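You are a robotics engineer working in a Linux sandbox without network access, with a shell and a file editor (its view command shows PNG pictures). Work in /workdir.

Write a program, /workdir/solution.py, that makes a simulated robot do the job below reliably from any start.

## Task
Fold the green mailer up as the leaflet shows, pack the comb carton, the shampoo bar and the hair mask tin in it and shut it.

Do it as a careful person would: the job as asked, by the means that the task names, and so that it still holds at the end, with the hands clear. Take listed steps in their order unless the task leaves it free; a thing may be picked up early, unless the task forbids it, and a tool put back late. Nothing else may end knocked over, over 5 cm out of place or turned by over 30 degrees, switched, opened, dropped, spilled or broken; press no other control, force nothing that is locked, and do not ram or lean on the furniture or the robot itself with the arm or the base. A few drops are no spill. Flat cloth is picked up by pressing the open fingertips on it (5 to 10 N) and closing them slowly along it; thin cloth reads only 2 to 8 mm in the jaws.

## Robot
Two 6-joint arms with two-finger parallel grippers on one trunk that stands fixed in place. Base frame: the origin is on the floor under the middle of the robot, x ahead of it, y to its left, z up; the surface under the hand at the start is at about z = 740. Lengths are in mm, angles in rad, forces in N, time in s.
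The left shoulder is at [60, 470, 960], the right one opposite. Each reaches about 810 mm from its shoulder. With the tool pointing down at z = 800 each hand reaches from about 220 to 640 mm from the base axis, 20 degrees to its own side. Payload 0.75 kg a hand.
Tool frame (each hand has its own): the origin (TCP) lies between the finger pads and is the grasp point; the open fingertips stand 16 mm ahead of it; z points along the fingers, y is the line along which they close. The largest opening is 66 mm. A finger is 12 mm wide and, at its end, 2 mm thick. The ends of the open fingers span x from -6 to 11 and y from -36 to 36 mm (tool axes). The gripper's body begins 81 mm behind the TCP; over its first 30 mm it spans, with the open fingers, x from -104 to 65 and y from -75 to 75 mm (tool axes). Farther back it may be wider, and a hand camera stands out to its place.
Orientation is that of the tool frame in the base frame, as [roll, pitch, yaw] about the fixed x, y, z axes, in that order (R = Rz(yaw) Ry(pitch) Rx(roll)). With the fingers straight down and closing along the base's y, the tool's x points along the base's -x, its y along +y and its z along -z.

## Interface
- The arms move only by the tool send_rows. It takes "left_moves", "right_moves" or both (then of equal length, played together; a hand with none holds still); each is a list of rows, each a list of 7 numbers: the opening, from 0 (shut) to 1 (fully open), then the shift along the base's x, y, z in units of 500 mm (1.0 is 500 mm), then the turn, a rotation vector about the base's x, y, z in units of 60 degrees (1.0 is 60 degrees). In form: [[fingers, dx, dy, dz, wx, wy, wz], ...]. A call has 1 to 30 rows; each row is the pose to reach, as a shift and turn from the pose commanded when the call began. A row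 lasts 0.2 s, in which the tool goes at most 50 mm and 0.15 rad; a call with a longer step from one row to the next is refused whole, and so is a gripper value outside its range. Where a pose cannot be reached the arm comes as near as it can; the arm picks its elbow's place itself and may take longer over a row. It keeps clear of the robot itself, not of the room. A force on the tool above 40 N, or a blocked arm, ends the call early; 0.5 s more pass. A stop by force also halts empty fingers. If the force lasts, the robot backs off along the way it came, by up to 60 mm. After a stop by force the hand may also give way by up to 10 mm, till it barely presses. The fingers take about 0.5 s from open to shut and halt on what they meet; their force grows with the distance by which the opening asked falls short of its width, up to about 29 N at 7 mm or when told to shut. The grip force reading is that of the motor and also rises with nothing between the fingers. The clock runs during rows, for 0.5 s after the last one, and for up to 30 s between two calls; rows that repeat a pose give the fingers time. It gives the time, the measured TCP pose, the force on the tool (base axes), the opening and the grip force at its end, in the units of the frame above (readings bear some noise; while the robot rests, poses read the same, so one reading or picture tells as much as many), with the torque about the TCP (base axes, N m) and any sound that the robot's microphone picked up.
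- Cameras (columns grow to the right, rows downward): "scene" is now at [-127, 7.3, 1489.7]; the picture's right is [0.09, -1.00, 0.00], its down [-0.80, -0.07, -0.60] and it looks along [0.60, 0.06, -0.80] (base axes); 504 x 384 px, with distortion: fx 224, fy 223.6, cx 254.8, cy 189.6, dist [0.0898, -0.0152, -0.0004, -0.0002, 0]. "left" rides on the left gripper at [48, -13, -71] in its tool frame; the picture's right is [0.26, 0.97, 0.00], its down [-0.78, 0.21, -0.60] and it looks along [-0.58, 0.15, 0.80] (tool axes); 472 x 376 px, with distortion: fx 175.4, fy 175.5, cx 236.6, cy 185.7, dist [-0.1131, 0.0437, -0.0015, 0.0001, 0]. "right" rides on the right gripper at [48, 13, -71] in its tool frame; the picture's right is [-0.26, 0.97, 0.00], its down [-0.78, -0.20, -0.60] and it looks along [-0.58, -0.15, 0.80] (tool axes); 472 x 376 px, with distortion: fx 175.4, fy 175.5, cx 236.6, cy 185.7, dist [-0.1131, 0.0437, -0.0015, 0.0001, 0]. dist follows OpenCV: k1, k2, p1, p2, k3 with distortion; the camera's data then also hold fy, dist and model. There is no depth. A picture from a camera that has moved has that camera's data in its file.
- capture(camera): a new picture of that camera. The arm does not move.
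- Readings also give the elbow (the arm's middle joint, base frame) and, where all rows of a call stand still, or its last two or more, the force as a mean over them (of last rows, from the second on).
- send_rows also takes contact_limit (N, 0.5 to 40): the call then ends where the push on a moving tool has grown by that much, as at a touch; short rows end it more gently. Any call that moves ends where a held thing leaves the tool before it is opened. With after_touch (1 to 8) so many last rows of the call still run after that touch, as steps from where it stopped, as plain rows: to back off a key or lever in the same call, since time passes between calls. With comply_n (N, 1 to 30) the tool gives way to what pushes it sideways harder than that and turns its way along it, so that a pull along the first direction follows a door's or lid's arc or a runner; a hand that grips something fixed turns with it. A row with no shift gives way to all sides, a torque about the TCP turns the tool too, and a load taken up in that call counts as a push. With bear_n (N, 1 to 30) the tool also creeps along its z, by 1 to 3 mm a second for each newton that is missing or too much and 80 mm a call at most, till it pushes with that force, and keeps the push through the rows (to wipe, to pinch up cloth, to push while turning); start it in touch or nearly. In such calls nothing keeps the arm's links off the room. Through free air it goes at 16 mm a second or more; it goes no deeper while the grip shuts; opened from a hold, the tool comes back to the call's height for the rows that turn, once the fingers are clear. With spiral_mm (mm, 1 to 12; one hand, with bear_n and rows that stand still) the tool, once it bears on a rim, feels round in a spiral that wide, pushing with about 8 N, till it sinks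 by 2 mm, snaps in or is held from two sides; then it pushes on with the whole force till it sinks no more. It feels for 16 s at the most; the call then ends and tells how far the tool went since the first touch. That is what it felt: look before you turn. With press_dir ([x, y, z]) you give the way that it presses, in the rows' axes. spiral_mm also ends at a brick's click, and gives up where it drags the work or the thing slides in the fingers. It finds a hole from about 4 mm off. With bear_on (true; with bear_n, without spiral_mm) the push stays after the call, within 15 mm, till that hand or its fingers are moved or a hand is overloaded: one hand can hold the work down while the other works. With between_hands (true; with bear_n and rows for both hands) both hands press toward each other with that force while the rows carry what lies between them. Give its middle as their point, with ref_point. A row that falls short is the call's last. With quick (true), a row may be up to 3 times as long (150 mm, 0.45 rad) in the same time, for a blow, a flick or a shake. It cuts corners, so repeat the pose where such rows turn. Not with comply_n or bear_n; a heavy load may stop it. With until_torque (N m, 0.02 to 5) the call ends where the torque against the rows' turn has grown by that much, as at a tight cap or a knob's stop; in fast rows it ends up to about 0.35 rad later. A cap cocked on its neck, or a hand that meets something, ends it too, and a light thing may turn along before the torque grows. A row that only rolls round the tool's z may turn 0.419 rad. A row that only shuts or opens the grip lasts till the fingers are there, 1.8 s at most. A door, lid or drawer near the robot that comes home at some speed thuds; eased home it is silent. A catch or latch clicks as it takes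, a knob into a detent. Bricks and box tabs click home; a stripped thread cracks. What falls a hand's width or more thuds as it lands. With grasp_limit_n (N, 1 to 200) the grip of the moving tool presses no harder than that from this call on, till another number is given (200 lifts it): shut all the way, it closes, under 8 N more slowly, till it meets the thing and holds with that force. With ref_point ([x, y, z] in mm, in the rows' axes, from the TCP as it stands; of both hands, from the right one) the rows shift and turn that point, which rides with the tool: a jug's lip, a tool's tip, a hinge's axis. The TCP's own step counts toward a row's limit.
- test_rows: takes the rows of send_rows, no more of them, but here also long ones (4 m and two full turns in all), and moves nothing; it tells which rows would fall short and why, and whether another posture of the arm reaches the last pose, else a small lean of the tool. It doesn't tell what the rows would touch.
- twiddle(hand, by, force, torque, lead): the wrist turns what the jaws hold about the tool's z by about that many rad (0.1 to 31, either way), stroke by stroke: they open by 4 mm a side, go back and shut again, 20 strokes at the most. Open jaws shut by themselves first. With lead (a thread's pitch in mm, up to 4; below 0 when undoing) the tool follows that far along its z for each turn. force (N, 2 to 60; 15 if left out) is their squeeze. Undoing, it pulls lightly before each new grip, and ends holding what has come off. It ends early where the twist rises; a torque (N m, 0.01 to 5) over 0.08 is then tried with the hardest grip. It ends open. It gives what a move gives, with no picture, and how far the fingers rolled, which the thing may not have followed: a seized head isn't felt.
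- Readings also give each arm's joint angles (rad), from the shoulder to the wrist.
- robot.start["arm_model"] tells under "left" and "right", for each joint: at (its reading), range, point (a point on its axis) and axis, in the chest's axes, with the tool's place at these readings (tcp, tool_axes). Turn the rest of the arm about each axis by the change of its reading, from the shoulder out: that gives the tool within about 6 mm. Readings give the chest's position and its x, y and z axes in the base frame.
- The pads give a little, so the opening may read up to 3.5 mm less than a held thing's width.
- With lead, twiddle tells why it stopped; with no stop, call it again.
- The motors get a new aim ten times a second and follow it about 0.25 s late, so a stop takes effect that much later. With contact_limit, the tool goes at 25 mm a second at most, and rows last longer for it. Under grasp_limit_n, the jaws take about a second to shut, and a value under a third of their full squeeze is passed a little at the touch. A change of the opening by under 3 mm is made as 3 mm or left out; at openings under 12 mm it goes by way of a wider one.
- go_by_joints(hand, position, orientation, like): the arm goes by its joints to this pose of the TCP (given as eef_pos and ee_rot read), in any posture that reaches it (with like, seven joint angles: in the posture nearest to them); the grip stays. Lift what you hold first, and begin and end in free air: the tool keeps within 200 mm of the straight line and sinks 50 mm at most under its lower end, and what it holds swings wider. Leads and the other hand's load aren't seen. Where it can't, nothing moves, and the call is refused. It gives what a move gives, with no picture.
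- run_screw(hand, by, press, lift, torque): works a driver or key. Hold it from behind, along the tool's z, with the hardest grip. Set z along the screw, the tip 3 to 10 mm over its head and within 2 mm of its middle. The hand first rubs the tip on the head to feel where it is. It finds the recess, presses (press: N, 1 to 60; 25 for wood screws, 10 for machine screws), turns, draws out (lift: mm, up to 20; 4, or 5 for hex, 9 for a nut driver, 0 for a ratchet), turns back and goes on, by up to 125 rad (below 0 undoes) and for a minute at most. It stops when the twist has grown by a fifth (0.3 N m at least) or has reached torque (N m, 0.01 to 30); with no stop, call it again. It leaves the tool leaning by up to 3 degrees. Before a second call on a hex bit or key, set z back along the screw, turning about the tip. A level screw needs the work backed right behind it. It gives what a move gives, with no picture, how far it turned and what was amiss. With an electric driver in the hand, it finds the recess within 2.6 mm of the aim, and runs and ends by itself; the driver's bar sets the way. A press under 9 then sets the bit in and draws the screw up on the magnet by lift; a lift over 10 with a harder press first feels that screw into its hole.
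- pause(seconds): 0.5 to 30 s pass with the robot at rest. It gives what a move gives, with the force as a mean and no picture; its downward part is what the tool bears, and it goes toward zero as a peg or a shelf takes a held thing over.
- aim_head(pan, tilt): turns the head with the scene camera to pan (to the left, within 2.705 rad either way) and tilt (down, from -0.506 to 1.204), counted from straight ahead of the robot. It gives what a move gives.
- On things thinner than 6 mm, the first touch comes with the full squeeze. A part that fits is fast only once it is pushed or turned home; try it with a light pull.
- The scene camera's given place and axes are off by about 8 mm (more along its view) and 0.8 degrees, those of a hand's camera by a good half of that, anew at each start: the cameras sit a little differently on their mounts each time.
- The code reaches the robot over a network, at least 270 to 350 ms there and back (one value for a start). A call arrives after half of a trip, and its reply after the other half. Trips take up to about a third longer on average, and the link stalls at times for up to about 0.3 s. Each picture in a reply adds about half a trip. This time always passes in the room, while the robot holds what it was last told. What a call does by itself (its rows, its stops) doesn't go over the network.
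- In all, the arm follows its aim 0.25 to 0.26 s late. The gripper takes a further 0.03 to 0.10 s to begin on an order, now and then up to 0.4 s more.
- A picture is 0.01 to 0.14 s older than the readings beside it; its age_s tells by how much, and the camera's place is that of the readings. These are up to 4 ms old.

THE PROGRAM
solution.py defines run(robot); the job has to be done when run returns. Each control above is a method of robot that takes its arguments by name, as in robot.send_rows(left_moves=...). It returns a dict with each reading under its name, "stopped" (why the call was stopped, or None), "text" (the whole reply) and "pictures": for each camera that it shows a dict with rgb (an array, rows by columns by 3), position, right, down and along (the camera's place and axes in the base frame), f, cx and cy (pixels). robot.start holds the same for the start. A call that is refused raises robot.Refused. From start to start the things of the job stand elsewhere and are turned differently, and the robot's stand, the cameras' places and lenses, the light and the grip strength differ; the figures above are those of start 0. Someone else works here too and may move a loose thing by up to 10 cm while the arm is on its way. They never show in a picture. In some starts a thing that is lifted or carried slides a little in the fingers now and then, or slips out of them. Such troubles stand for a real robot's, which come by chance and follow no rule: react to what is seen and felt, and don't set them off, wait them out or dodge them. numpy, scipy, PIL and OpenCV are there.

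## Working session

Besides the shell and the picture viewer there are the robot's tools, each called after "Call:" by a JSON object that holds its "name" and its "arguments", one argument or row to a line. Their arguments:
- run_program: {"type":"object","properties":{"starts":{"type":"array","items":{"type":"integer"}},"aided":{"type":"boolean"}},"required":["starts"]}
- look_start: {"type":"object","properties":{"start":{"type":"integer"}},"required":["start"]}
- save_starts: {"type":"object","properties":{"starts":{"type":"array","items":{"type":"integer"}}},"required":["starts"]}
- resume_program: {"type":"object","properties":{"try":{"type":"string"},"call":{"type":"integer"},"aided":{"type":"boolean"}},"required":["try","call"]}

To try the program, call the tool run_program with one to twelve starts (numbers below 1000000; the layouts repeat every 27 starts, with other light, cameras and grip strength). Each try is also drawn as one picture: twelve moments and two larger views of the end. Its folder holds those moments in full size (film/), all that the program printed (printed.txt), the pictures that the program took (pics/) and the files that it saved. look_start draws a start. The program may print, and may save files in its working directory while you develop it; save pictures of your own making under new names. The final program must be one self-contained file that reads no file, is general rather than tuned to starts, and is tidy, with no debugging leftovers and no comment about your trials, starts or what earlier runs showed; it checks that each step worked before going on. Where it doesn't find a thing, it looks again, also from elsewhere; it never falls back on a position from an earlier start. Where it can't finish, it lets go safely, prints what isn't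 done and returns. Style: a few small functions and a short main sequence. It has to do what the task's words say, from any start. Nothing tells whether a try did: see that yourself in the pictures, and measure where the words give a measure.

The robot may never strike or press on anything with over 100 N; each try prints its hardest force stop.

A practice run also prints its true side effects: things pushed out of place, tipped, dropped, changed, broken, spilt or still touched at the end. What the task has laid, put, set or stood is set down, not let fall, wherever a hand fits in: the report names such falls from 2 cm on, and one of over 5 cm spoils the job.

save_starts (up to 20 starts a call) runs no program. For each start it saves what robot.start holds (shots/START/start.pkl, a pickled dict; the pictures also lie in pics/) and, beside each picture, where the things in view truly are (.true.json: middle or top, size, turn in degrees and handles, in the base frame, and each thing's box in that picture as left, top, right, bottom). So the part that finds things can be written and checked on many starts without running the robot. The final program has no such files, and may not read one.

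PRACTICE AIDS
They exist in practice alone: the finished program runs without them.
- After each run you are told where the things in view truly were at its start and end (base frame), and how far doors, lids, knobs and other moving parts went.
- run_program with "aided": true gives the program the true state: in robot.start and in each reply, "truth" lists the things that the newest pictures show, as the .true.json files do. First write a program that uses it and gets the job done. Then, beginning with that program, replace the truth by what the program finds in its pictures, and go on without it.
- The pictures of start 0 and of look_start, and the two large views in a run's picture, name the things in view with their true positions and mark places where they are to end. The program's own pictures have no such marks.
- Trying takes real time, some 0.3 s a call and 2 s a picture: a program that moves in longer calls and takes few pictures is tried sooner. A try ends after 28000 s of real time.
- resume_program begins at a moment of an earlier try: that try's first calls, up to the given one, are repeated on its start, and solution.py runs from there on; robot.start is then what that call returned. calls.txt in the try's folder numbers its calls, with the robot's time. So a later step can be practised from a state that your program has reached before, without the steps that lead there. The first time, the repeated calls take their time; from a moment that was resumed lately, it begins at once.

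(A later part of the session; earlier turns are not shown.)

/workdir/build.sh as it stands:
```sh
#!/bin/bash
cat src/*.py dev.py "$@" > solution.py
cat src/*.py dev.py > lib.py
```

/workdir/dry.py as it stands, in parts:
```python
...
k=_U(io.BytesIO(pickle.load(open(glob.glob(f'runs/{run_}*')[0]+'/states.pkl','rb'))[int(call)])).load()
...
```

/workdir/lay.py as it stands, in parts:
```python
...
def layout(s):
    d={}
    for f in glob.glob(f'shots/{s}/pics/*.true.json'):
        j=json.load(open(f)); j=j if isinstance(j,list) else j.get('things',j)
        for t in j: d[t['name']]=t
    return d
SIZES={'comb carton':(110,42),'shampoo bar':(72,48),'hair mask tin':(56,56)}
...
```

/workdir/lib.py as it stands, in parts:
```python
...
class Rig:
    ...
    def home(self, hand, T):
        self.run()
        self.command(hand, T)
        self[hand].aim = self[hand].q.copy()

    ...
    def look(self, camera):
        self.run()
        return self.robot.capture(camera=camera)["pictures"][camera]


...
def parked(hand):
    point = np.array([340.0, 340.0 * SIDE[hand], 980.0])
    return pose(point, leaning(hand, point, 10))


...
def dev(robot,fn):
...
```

```bash
cd /workdir && cat src/d_cal.py; cat dry.py; cat res.py; cat e37.py; cat hand.py; cat pv.sh; cat lay.py
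```

```text
# ------------------------------------------------------------- calibration

# Views of the blank: point looked at (mailer's frame), distance, lean outwards, lean aside, roll.
VIEWS = [(0, 40, 300, 5, 0, 0), (0, 0, 210, 25, 30, 30), (0, 60, 200, 25, 25, 100), (0, 100, 230, 25, -5, 150),
         (0, 40, 190, 30, -30, 70), (0, 20, 200, 10, -25, -30), (0, 60, 220, 10, 0, -110)]
HULL = np.array([[0, y, 16] for y in (-36, 36)] + [[-104, y, z] for y in (-25, 25) for z in (-81, -140)]
                + [[x, y, z] for x in (-35, 35) for y in (-75, 75) for z in (-81, -125)] + [[65, 0, -70]])


def leaning(hand, point, out, aside=0, roll=0):
    """Tool axes that lean away from the shoulder by out degrees, as seen from there towards point."""
    x, y = (point - shoulder(hand))[:2]
    return turn(Z * np.arctan2(y, x)) @ rot(Y, -out) @ rot(X, aside) @ DOWN @ rot(Z, roll)


def parked(hand):
    point = np.array([340.0, 340.0 * SIDE[hand], 980.0])
    return pose(point, leaning(hand, point, 10))


def view_pose(arm, target, distance, out, aside, roll, floor=TABLE + 50):
    """A pose from which the hand's camera has target in the half of its picture that the fingers leave free."""
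    for more in range(0, 60, 5):
        R = leaning(arm.name, target, out + more, aside, roll)
        camera = pose(R=R) @ CAMERA[arm.name]
        T = pose(target - apply(camera, distance * unit([0, -0.4, 1])), R)
        hull = apply(T, HULL)
        T[2, 3] += max(0, floor - hull[:, 2].min(), 880 - hull[hull[:, 0] < 215, 2].min(initial=880))
        if margin(arm.joints(T)) > 0.12 and hull[:, 0].max() < 630:
            return T
    return None


def by_joints(arm, T):
    """A path to T that is straight in the joints."""
    a, b, errors = arm.aim.copy(), arm.joints(T), arm.errors.copy()
    return lambda u: true_tool(arm.name, a + u * (b - a), errors)


def joints_of(hand, picture):
    return inverse(hand, camera_pose(picture) @ inv(CAMERA[hand]))


class Survey:
    """Finds the arms' errors and the flat blank's poses from the hand cameras' views of the blank."""

    def __init__(self, rig, blank):
        self.rig, self.guess = rig, np.array(blank)
        self.blanks, self.views = [np.array(blank)], []

    @property
    def blank(self):
        return flat(*self.blanks[-1])

    def add(self, hand, picture):
        q = joints_of(hand, picture)
        known = sum(view[0] == hand for view in self.views)
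        camera = inv(self.blank) @ true_camera(hand, q, self.rig[hand].errors)
        camera, weights, count = blank_from_hand(picture, camera, (9, 7, 5, 3)[min(known, 3)])
        if count < 130:
            return False
        self.views.append((hand, q, camera, weights, len(self.blanks) - 1))
        self.solve()
        return True

    def solve(self):
        def residuals(x):
            errors, blanks = dict(zip(HANDS, x[:36].reshape(2, 18) * ERROR_SPREAD)), x[36:].reshape(-1, 3)
            return np.concatenate(
                [x[:36], (blanks[0] - self.guess) / [12, 12, 1], (blanks - self.blanks).ravel() / 100]
                + [W @ local(flat(*blanks[i]) @ C, true_camera(h, q, errors[h])) for h, q, C, W, i in self.views])

        start = np.concatenate([self.rig[h].errors / ERROR_SPREAD for h in HANDS] + self.blanks)
        x = descend(residuals, start, 4)
        for hand, errors in zip(HANDS, x[:36].reshape(2, 18)):
            self.rig[hand].errors = errors * ERROR_SPREAD
        self.blanks = list(x[36:].reshape(-1, 3))
        self.misfit = residuals(x)

    def look_round(self, hand, views):
        arm, good = self.rig[hand], 0
        for x, y, distance, out, aside, roll in views:
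            s = SIDE[hand]
            T = view_pose(arm, apply(self.blank, [x, y, 0]), distance, out, aside * s, roll * s)
            if T is not None:
                self.rig.go({hand: by_joints(arm, T)}, speed=200, rest=1)
                good += self.add(hand, self.rig.look(hand))
        return good


def calibrate(rig):
    for hand in HANDS:
        rig.home(hand, parked(hand))
    blank = blank_from_scene(rig.look("scene"))
    survey = Survey(rig, blank)
    for hand in (RIGHT, LEFT):
        survey.look_round(hand, VIEWS)
        rig.go({hand: by_joints(rig[hand], parked(hand))}, speed=200)
    rig.run()
    return survey
# dry.py exp.py [RUN CALL]: plays an experiment on an ideal robot and reports the least clearances
import sys,pickle,glob,io
src=''.join(open(f).read() for f in sorted(glob.glob('src/*.py'))+['dev.py',sys.argv[1]]); open('/tmp/dry_src.py','w').write(src); exec(compile(src,'/tmp/dry_src.py','exec'))
h=open('hand.py').read(); exec(h[h.index('def boxpts'):])
from scipy.spatial import cKDTree
DRY=True
run_,call=(sys.argv[2:4] or ('011',32))
k=_U(io.BytesIO(pickle.load(open(glob.glob(f'runs/{run_}*')[0]+'/states.pkl','rb'))[int(call)])).load()
LOW={}; WORST=[9,'']; ROWS=[0]; ANG={}; 
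def dry_run(self,**o):
    q,self.queue=self.queue,[]; ROWS[0]+=len(q)
    for row in q:
        P={}
        for h in HANDS:
            T=true_tool(h,row[h][0],self[h].errors); H=handpts(row[h][1]); p=P[h]=apply(T,np.vstack(list(H.values()))); m=(p[:,2]>780)&(p[:,2]<850)
            for n,v in ((h[0]+'.margin',_margin(row[h][0])*100),(h[0]+'.plat',p[m,0].min(initial=999)),(h[0]+'.far',-p[:,0].max()),(h[0]+'.low',apply(T,np.vstack([H[k] for k in('rail','mount','cam')]))[:,2].min()-740)): LOW[n]=min(LOW.get(n,1e9),v)
            if _margin(row[h][0])<min(.15,WORST[0]): WORST[:]=_margin(row[h][0]),h[0]+str(np.degrees(row[h][0]).astype(int))
        LOW['hh']=min(LOW.get('hh',1e9),cKDTree(P[LEFT]).query(P[RIGHT][::3])[0].min())
    for h in HANDS: self[h].q=self[h].aim.copy()
Rig.run=dry_run; Rig.look=lambda s,c:s.run()
_margin=margin; margin=lambda q:1
JOB=[k.get('j')]; _ji=Job.__init__
def ji(s,*a): _ji(s,*a); JOB[0]=s
Job.__init__=ji; _go=Rig.go; HIT={}
def go(self,paths,*a,**kw):
    n0=len(self.queue); _go(self,paths,*a,**kw); j=JOB[0]
    if j is None: return
    for h in HANDS:
        if h not in paths: continue
        for c in [c for row in self.queue[n0:][::-2] for c in clear(inv(j.box)@true_tool(h,row[h][0],self[h].errors),self[h].opening,j.angles,lim=10) if not c.startswith('fing') or not any(w in c for w in('ear','outer','top','inner'))]:
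            n,v=c.rsplit(' ',1); 
            if h in paths and len(paths)==1: HIT[h[0]+'.'+n]=min(HIT.get(h[0]+'.'+n,99),int(v))
Rig.go=go
def tell(rig,label='',cams=(),B=None):
    rig.run(); bad={k:int(v) for k,v in LOW.items() if v<{'margin':15,'plat':205,'far':-600,'low':25,'hh':30}[k.split('.')[-1]]}
    bad.update(HIT); HIT.clear()
    if bad: print('%5.0fs'%(ROWS[0]*.2),label,bad,WORST[1])
    WORST[:]=9,''
    LOW.clear()
def keep(rig,**k): tell(rig,'keep')
say=lambda *a: print(*a) if not str(a[0]).startswith('  ') else None
main(**k); tell(k['rig'],'end'); print('rows time',ROWS[0]*.2)
# res.py RUN CALL : appends the kept state to solution.py
import sys,pickle,base64,zlib,glob
d=glob.glob('/workdir/runs/'+sys.argv[1]+'*')[0]
S=pickle.load(open(d+'/states.pkl','rb')); n=int(sys.argv[2])
open('/workdir/solution.py','a').write('\nRESUME=(%d,%r)\n'%(n,base64.b64encode(zlib.compress(S[n]))))
print(d)
def main(rig,sv):
    j=newjob(rig,sv); j.raise_walls(); j.left_side(); j.right_side()
def run(robot): dev(robot,main)
from lib import *
def boxpts(x,y,z,n=8):
    g=grid(*[np.linspace(a,b,max(2,int((b-a)/n)+1)) for a,b in (x,y,z)]); 
    return g[(np.isin(g[:,0],x)|np.isin(g[:,1],y)|np.isin(g[:,2],z))]
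def handpts(g):
    P={}
    f=[]
    for d in np.arange(0,82,3.):
        for s in (1,-1):
            for x in np.linspace(-5-d*.28,5+d*.28,5):
                for y in (0,2+min(d*.44,32)): f.append([2.5+x,s*(g/2+y),16-d])
    f=np.array(f); P['tip']=f[f[:,2]>3]; P['fing']=f[f[:,2]<=3]
    w=max(62,g/2+42)
    P['rail']=boxpts((-30,30),(-w,w),(-111,-70)); P['body']=boxpts((-35,35),(-35,35),(-210,-111))
    P['mount']=boxpts((-104,-30),(-22,22),(-140,-88)); P['cam']=boxpts((30,65),(-28,28),(-111,-68))
    return P
def pdist(name,T,pts):
    p=apply(inv(T),pts); poly=np.array(PANELS[name][3],float); a=poly; b=np.roll(poly,-1,0); d=b-a
    r=p[:,None,:2]-a; t=np.clip((r*d).sum(2)/(d*d).sum(1),0,1); e=np.linalg.norm(r-t[...,None]*d,axis=2).min(1)
    ins=((d[:,0]*r[...,1]-d[:,1]*r[...,0])>=0).all(1)
    return np.hypot(np.where(ins,0,e),np.maximum(abs(p[:,2]-1.5)-1.5,0)).min()
def clear(T,g,angles,lim=10,B=None,hand=None,other=None):
    """T: tool in the mailer frame"""
    out=[]; PP=panel_poses(angles); H={k:apply(T,v) for k,v in handpts(g).items()}
    for k,p in H.items():
        for n in PANELS:
            d=pdist(n,PP[n],p)
            if d<lim and k!='tip': out.append('%s-%s %.0f'%(k,n,d))
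        if p[:,2].min()<lim and k not in('tip','fing'): out.append('%s-table %.0f'%(k,p[:,2].min()))
        if B is not None:
            b=apply(B,p); m=(b[:,2]<850)&(b[:,2]>780)
            if m.any() and b[m,0].min()<200: out.append('%s-platform %.0f'%(k,b[m,0].min()))
    if hand: out.append('margin %.2f'%margin(inverse(hand,B@T)))
    if other:
        from scipy.spatial import cKDTree
        out.append('other %.0f'%cKDTree(apply(other[0],np.vstack(list(handpts(other[1]).values())))).query(np.vstack(list(H.values())))[0].min())
    return out
I=np.eye(4)
#!/bin/bash
# pv.sh pattern N cols scale : montage of the last N pictures of the last run
d=$(ls -d /workdir/runs/* | tail -1); python3 mont.py v/a.png ${3:-3} ${4:-0.9} $(ls $d/pics/*.png | grep -E "$1" | tail -${2:-6})
import json,glob,numpy as np,cv2
from lib import *
def layout(s):
    d={}
    for f in glob.glob(f'shots/{s}/pics/*.true.json'):
        j=json.load(open(f)); j=j if isinstance(j,list) else j.get('things',j)
        for t in j: d[t['name']]=t
    return d
SIZES={'comb carton':(110,42),'shampoo bar':(72,48),'hair mask tin':(56,56)}
if __name__=='__main__':
    tiles=[]
    for s in range(27):
        d=layout(s); m=d['green mailer']; im=np.full((210,300,3),255,np.uint8)
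        P=lambda p:np.int32(np.c_[(400-p[:,1])*.3,(750-p[:,0])*.3])
        B=flat(*m['centre'][:2],m['yaw'])
        for x,y in P(apply(flat(350,-90,-90),RIM)): im[min(max(y,0),209),min(max(x,0),299)]=(255,0,0)
        for x,y in P(apply(B,RIM)): cv2.circle(im,(int(x),int(y)),1,(0,160,0),-1)
        for k,(a,b) in SIZES.items():
            if k in d:
                t=d[k]; cv2.polylines(im,[P(apply(flat(*t['centre'][:2],t['yaw']),[[a/2,b/2,0],[-a/2,b/2,0],[-a/2,-b/2,0],[a/2,-b/2,0]]))],True,(0,0,255))
        cv2.line(im,(0,int(575*.3)),(299,int(575*.3)),(0,0,0)); cv2.putText(im,str(s),(3,15),0,.5,(0,0,0)); cv2.rectangle(im,(0,0),(299,209),(150,150,150))
        tiles.append(im)
        print(s,[int(v) for v in m['centre'][:2]],int(m['yaw']),[k for k in d if not k.startswith('green') and k not in SIZES])
    tiles+= [np.zeros_like(im)]*3
    cv2.imwrite('v/a.png',np.vstack([np.hstack(tiles[i:i+5]) for i in range(0,30,5)]))
```

View /workdir/start0/pics/000_scene.png

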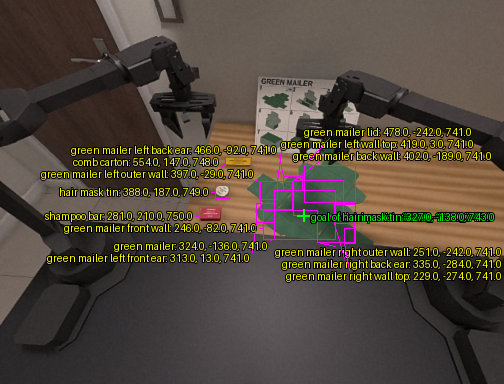

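```bash
cd /workdir && ./build.sh e37.py && cat > lay2.py <<'E'
from lay import *
for s in range(27):
    d=layout(s); m=d['green mailer']
    print(s,[int(v) for v in m['centre'][:2]],int(m['yaw']),*[(k[0],*[int(v) for v in d[k]['centre'][:2]],int(d[k]['yaw'])) for k in SIZES if k in d])
E
python3 lay2.py; python3 lay.py >/dev/null; cat sweep.py | head -40
```

```text
0 [324, -136] -124 ('c', 554, 147, 94) ('s', 281, 210, -85) ('h', 388, 187, 57)
1 [344, -108] -99 ('c', 554, 131, 8) ('s', 320, 216, -120) ('h', 486, 237, -101)
2 [317, -165] -97 ('c', 531, 133, -119) ('s', 322, 144, -71) ('h', 403, 164, -87)
3 [343, -100] -106 ('c', 564, 165, 141) ('s', 304, 251, -176) ('h', 441, 270, -106)
4 [336, -100] -71 ('c', 579, 148, -115) ('s', 340, 215, 106) ('h', 505, 260, 81)
5 [307, -153] -118 ('c', 555, -45, 176) ('s', 333, 109, 79) ('h', 502, 80, 101)
6 [330, -105] -90 ('c', 405, 205, -58) ('s', 301, 190, -109) ('h', 597, 232, 55)
7 [299, -259] -106 ('c', 603, -47, 1) ('s', 407, 65, -90) ('h', 457, -37, -37)
8 [353, -99] -116 ('c', 586, 181, -138) ('s', 316, 224, 36) ('h', 472, 227, 7)
9 [345, -78] -98 ('c', 568, 249, 157) ('s', 431, 246, 174) ('h', 485, 117, -18)
10 [327, -95] -52 ('c', 444, 229, -83) ('s', 557, 222, -52) ('h', 345, 185, 160)
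11 [388, -117] -119 ('c', 605, 161, -67) ('s', 366, 145, -83) ('h', 497, 172, 87)
12 [357, -157] -117 ('c', 441, 167, -130) ('s', 594, 53, -111) ('h', 321, 94, -115)
13 [300, -200] -109 ('c', 544, -54, 172) ('s', 401, 115, -41) ('h', 527, 161, -67)
14 [395, -198] -115 ('c', 409, 223, 167) ('s', 312, 139, -13) ('h', 516, 129, -156)
15 [319, -130] -63 ('c', 566, 238, -43) ('s', 293, 233, 2) ('h', 386, 181, -169)
16 [312, -93] -67 ('c', 424, 240, -109) ('s', 603, 223, -158) ('h', 333, 206, 160)
17 [290, -83] -103 ('c', 592, 120, 5) ('s', 332, 210, -171) ('h', 489, 219, 0)
18 [289, -91] -72 ('c', 525, 113, -7) ('s', 459, 200, 132) ('h', 367, 179, 91)
19 [269, -62] -91 ('c', 595, 198, -150) ('s', 368, 247, -87) ('h', 466, 175, -77)
20 [360, -157] -111 ('c', 654, 185, 158) ('s', 408, 214, -66) ('h', 491, 164, 5)
21 [357, -160] -104 ('c', 633, 69, -169) ('s', 480, 189, -168) ('h', 510, 90, -63)
22 [311, -141] -66 ('c', 583, 125, 166) ('s', 318, 187, -94) ('h', 464, 178, 67)
23 [327, -110] -129 ('c', 572, 154, -85) ('s', 420, 163, 152) ('h', 317, 179, -165)
24 [289, -205] -113 ('c', 524, -18, -133) ('s', 303, 149, -119) ('h', 417, 211, 123)
25 [377, -151] -114 ('c', 520, 200, 15) ('s', 487, 109, 158) ('h', 364, 149, 63)
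26 [363, -148] -111 ('c', 565, 137, 129) ('s', 353, 166, -88) ('h', 454, 182, 131)
import sys; sys.argv=['','e37.py','011','32']
s=open('dry.py').read(); exec(s[:s.index('main(**k)')])
G=np.full((140,180),99.); B=np.zeros((140,180),bool)
cell=lambda p:(np.clip(((750-p[:,0])/5).astype(int),0,139),np.clip(((380-p[:,1])/5).astype(int),0,179))
_dr=Rig.run; ON=[False]
def rr(self,**o):
    for row in self.queue:
        for h in HANDS:
            p=apply(true_tool(h,row[h][0],self[h].errors),np.vstack(list(handpts(row[h][1]).values())))
            if ON[0]: np.minimum.at(G,cell(p),p[:,2]-740)
    _dr(self)
Rig.run=rr
_c=Job.carry
def cc(self,hand,goal,*a,**kw):
    st=self.box; _c(self,hand,goal,*a,**kw)
    if ON[0]:
        for u in np.linspace(0,1,30):
            for n,T in zip(PANELS,placed(between(st,goal,u),self.angles)):
                o=np.c_[PANELS[n][3],np.zeros(len(PANELS[n][3]))]; p=apply(T,np.vstack([mix(o,np.roll(o,1,0),t) for t in np.linspace(0,1,40)])); B[cell(p[p[:,2]<765])]=1
    else: B[cell(apply(goal,RIM))]=1
    self.rig.run(); ON[0]=True
Job.carry=cc; Rig.go=_go; tell=lambda rig,*a,**k:rig.run()
main(**k)
G=cv2.erode(G,np.ones((2,2)))
im=np.full((140,180,3),255,np.uint8); im[G<55]=(200,255,255); im[G<40]=(0,200,255); im[G<28]=(0,0,255); im[B]=(0,150,0)
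im=cv2.resize(im,None,fx=6,fy=6,interpolation=0)
for x in range(200,751,100): cv2.line(im,(0,int((750-x)*1.2)),(1080,int((750-x)*1.2)),(150,150,150)); cv2.putText(im,str(x),(2,int((750-x)*1.2)),0,.5,(0,0,0))
for y in range(-500,381,100): cv2.line(im,(int((380-y)*1.2),0),(int((380-y)*1.2),840),(150,150,150)); cv2.putText(im,str(y),(int((380-y)*1.2),14),0,.5,(0,0,0))
cv2.imwrite('v/a.png',im[:760])
```

View /workdir/v/a.png

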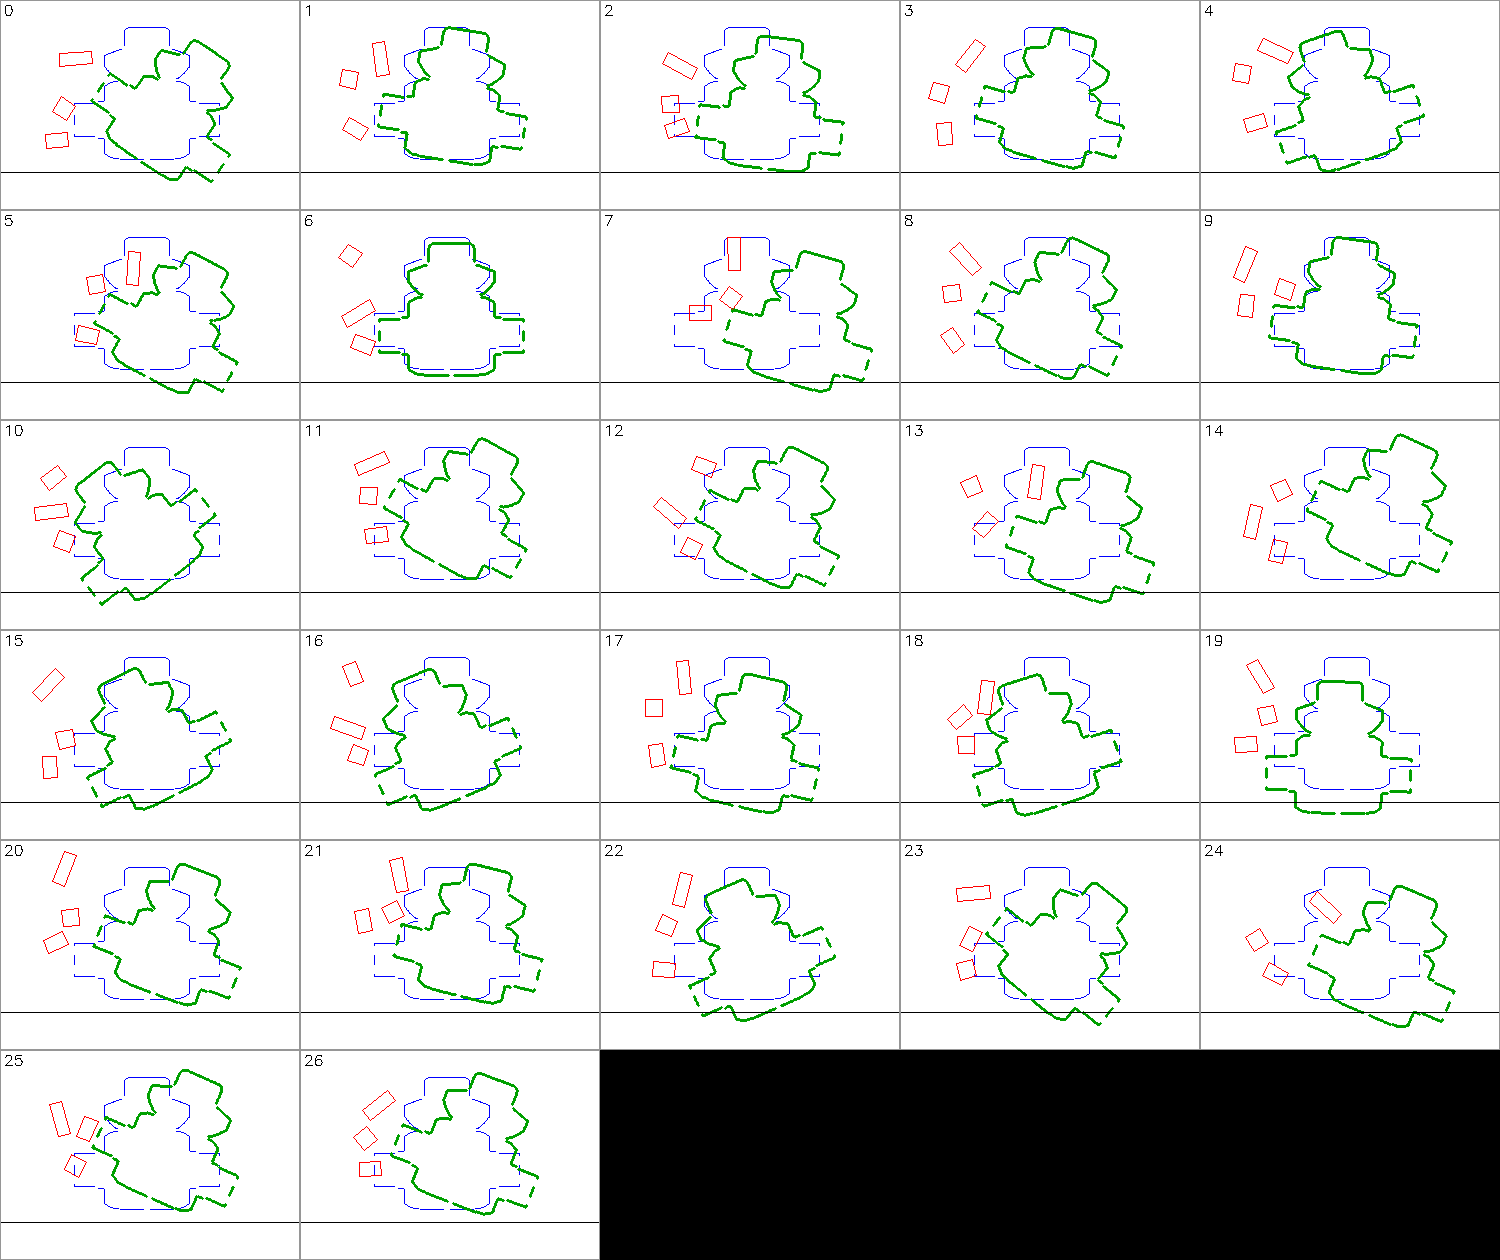

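```bash
cd /workdir && cat > e38.py <<'E'
def main(rig):
    for hand in HANDS: rig.home(hand, parked(hand))
    rig.look('scene')
    rig.robot.aim_head(pan=0.0,tilt=0.8); rig.look('scene')
def run(robot): dev(robot,main)
E
python3 sweep.py; cp v/a.png v/sweep.png; ./build.sh e38.py
```

```text
(no output)
```

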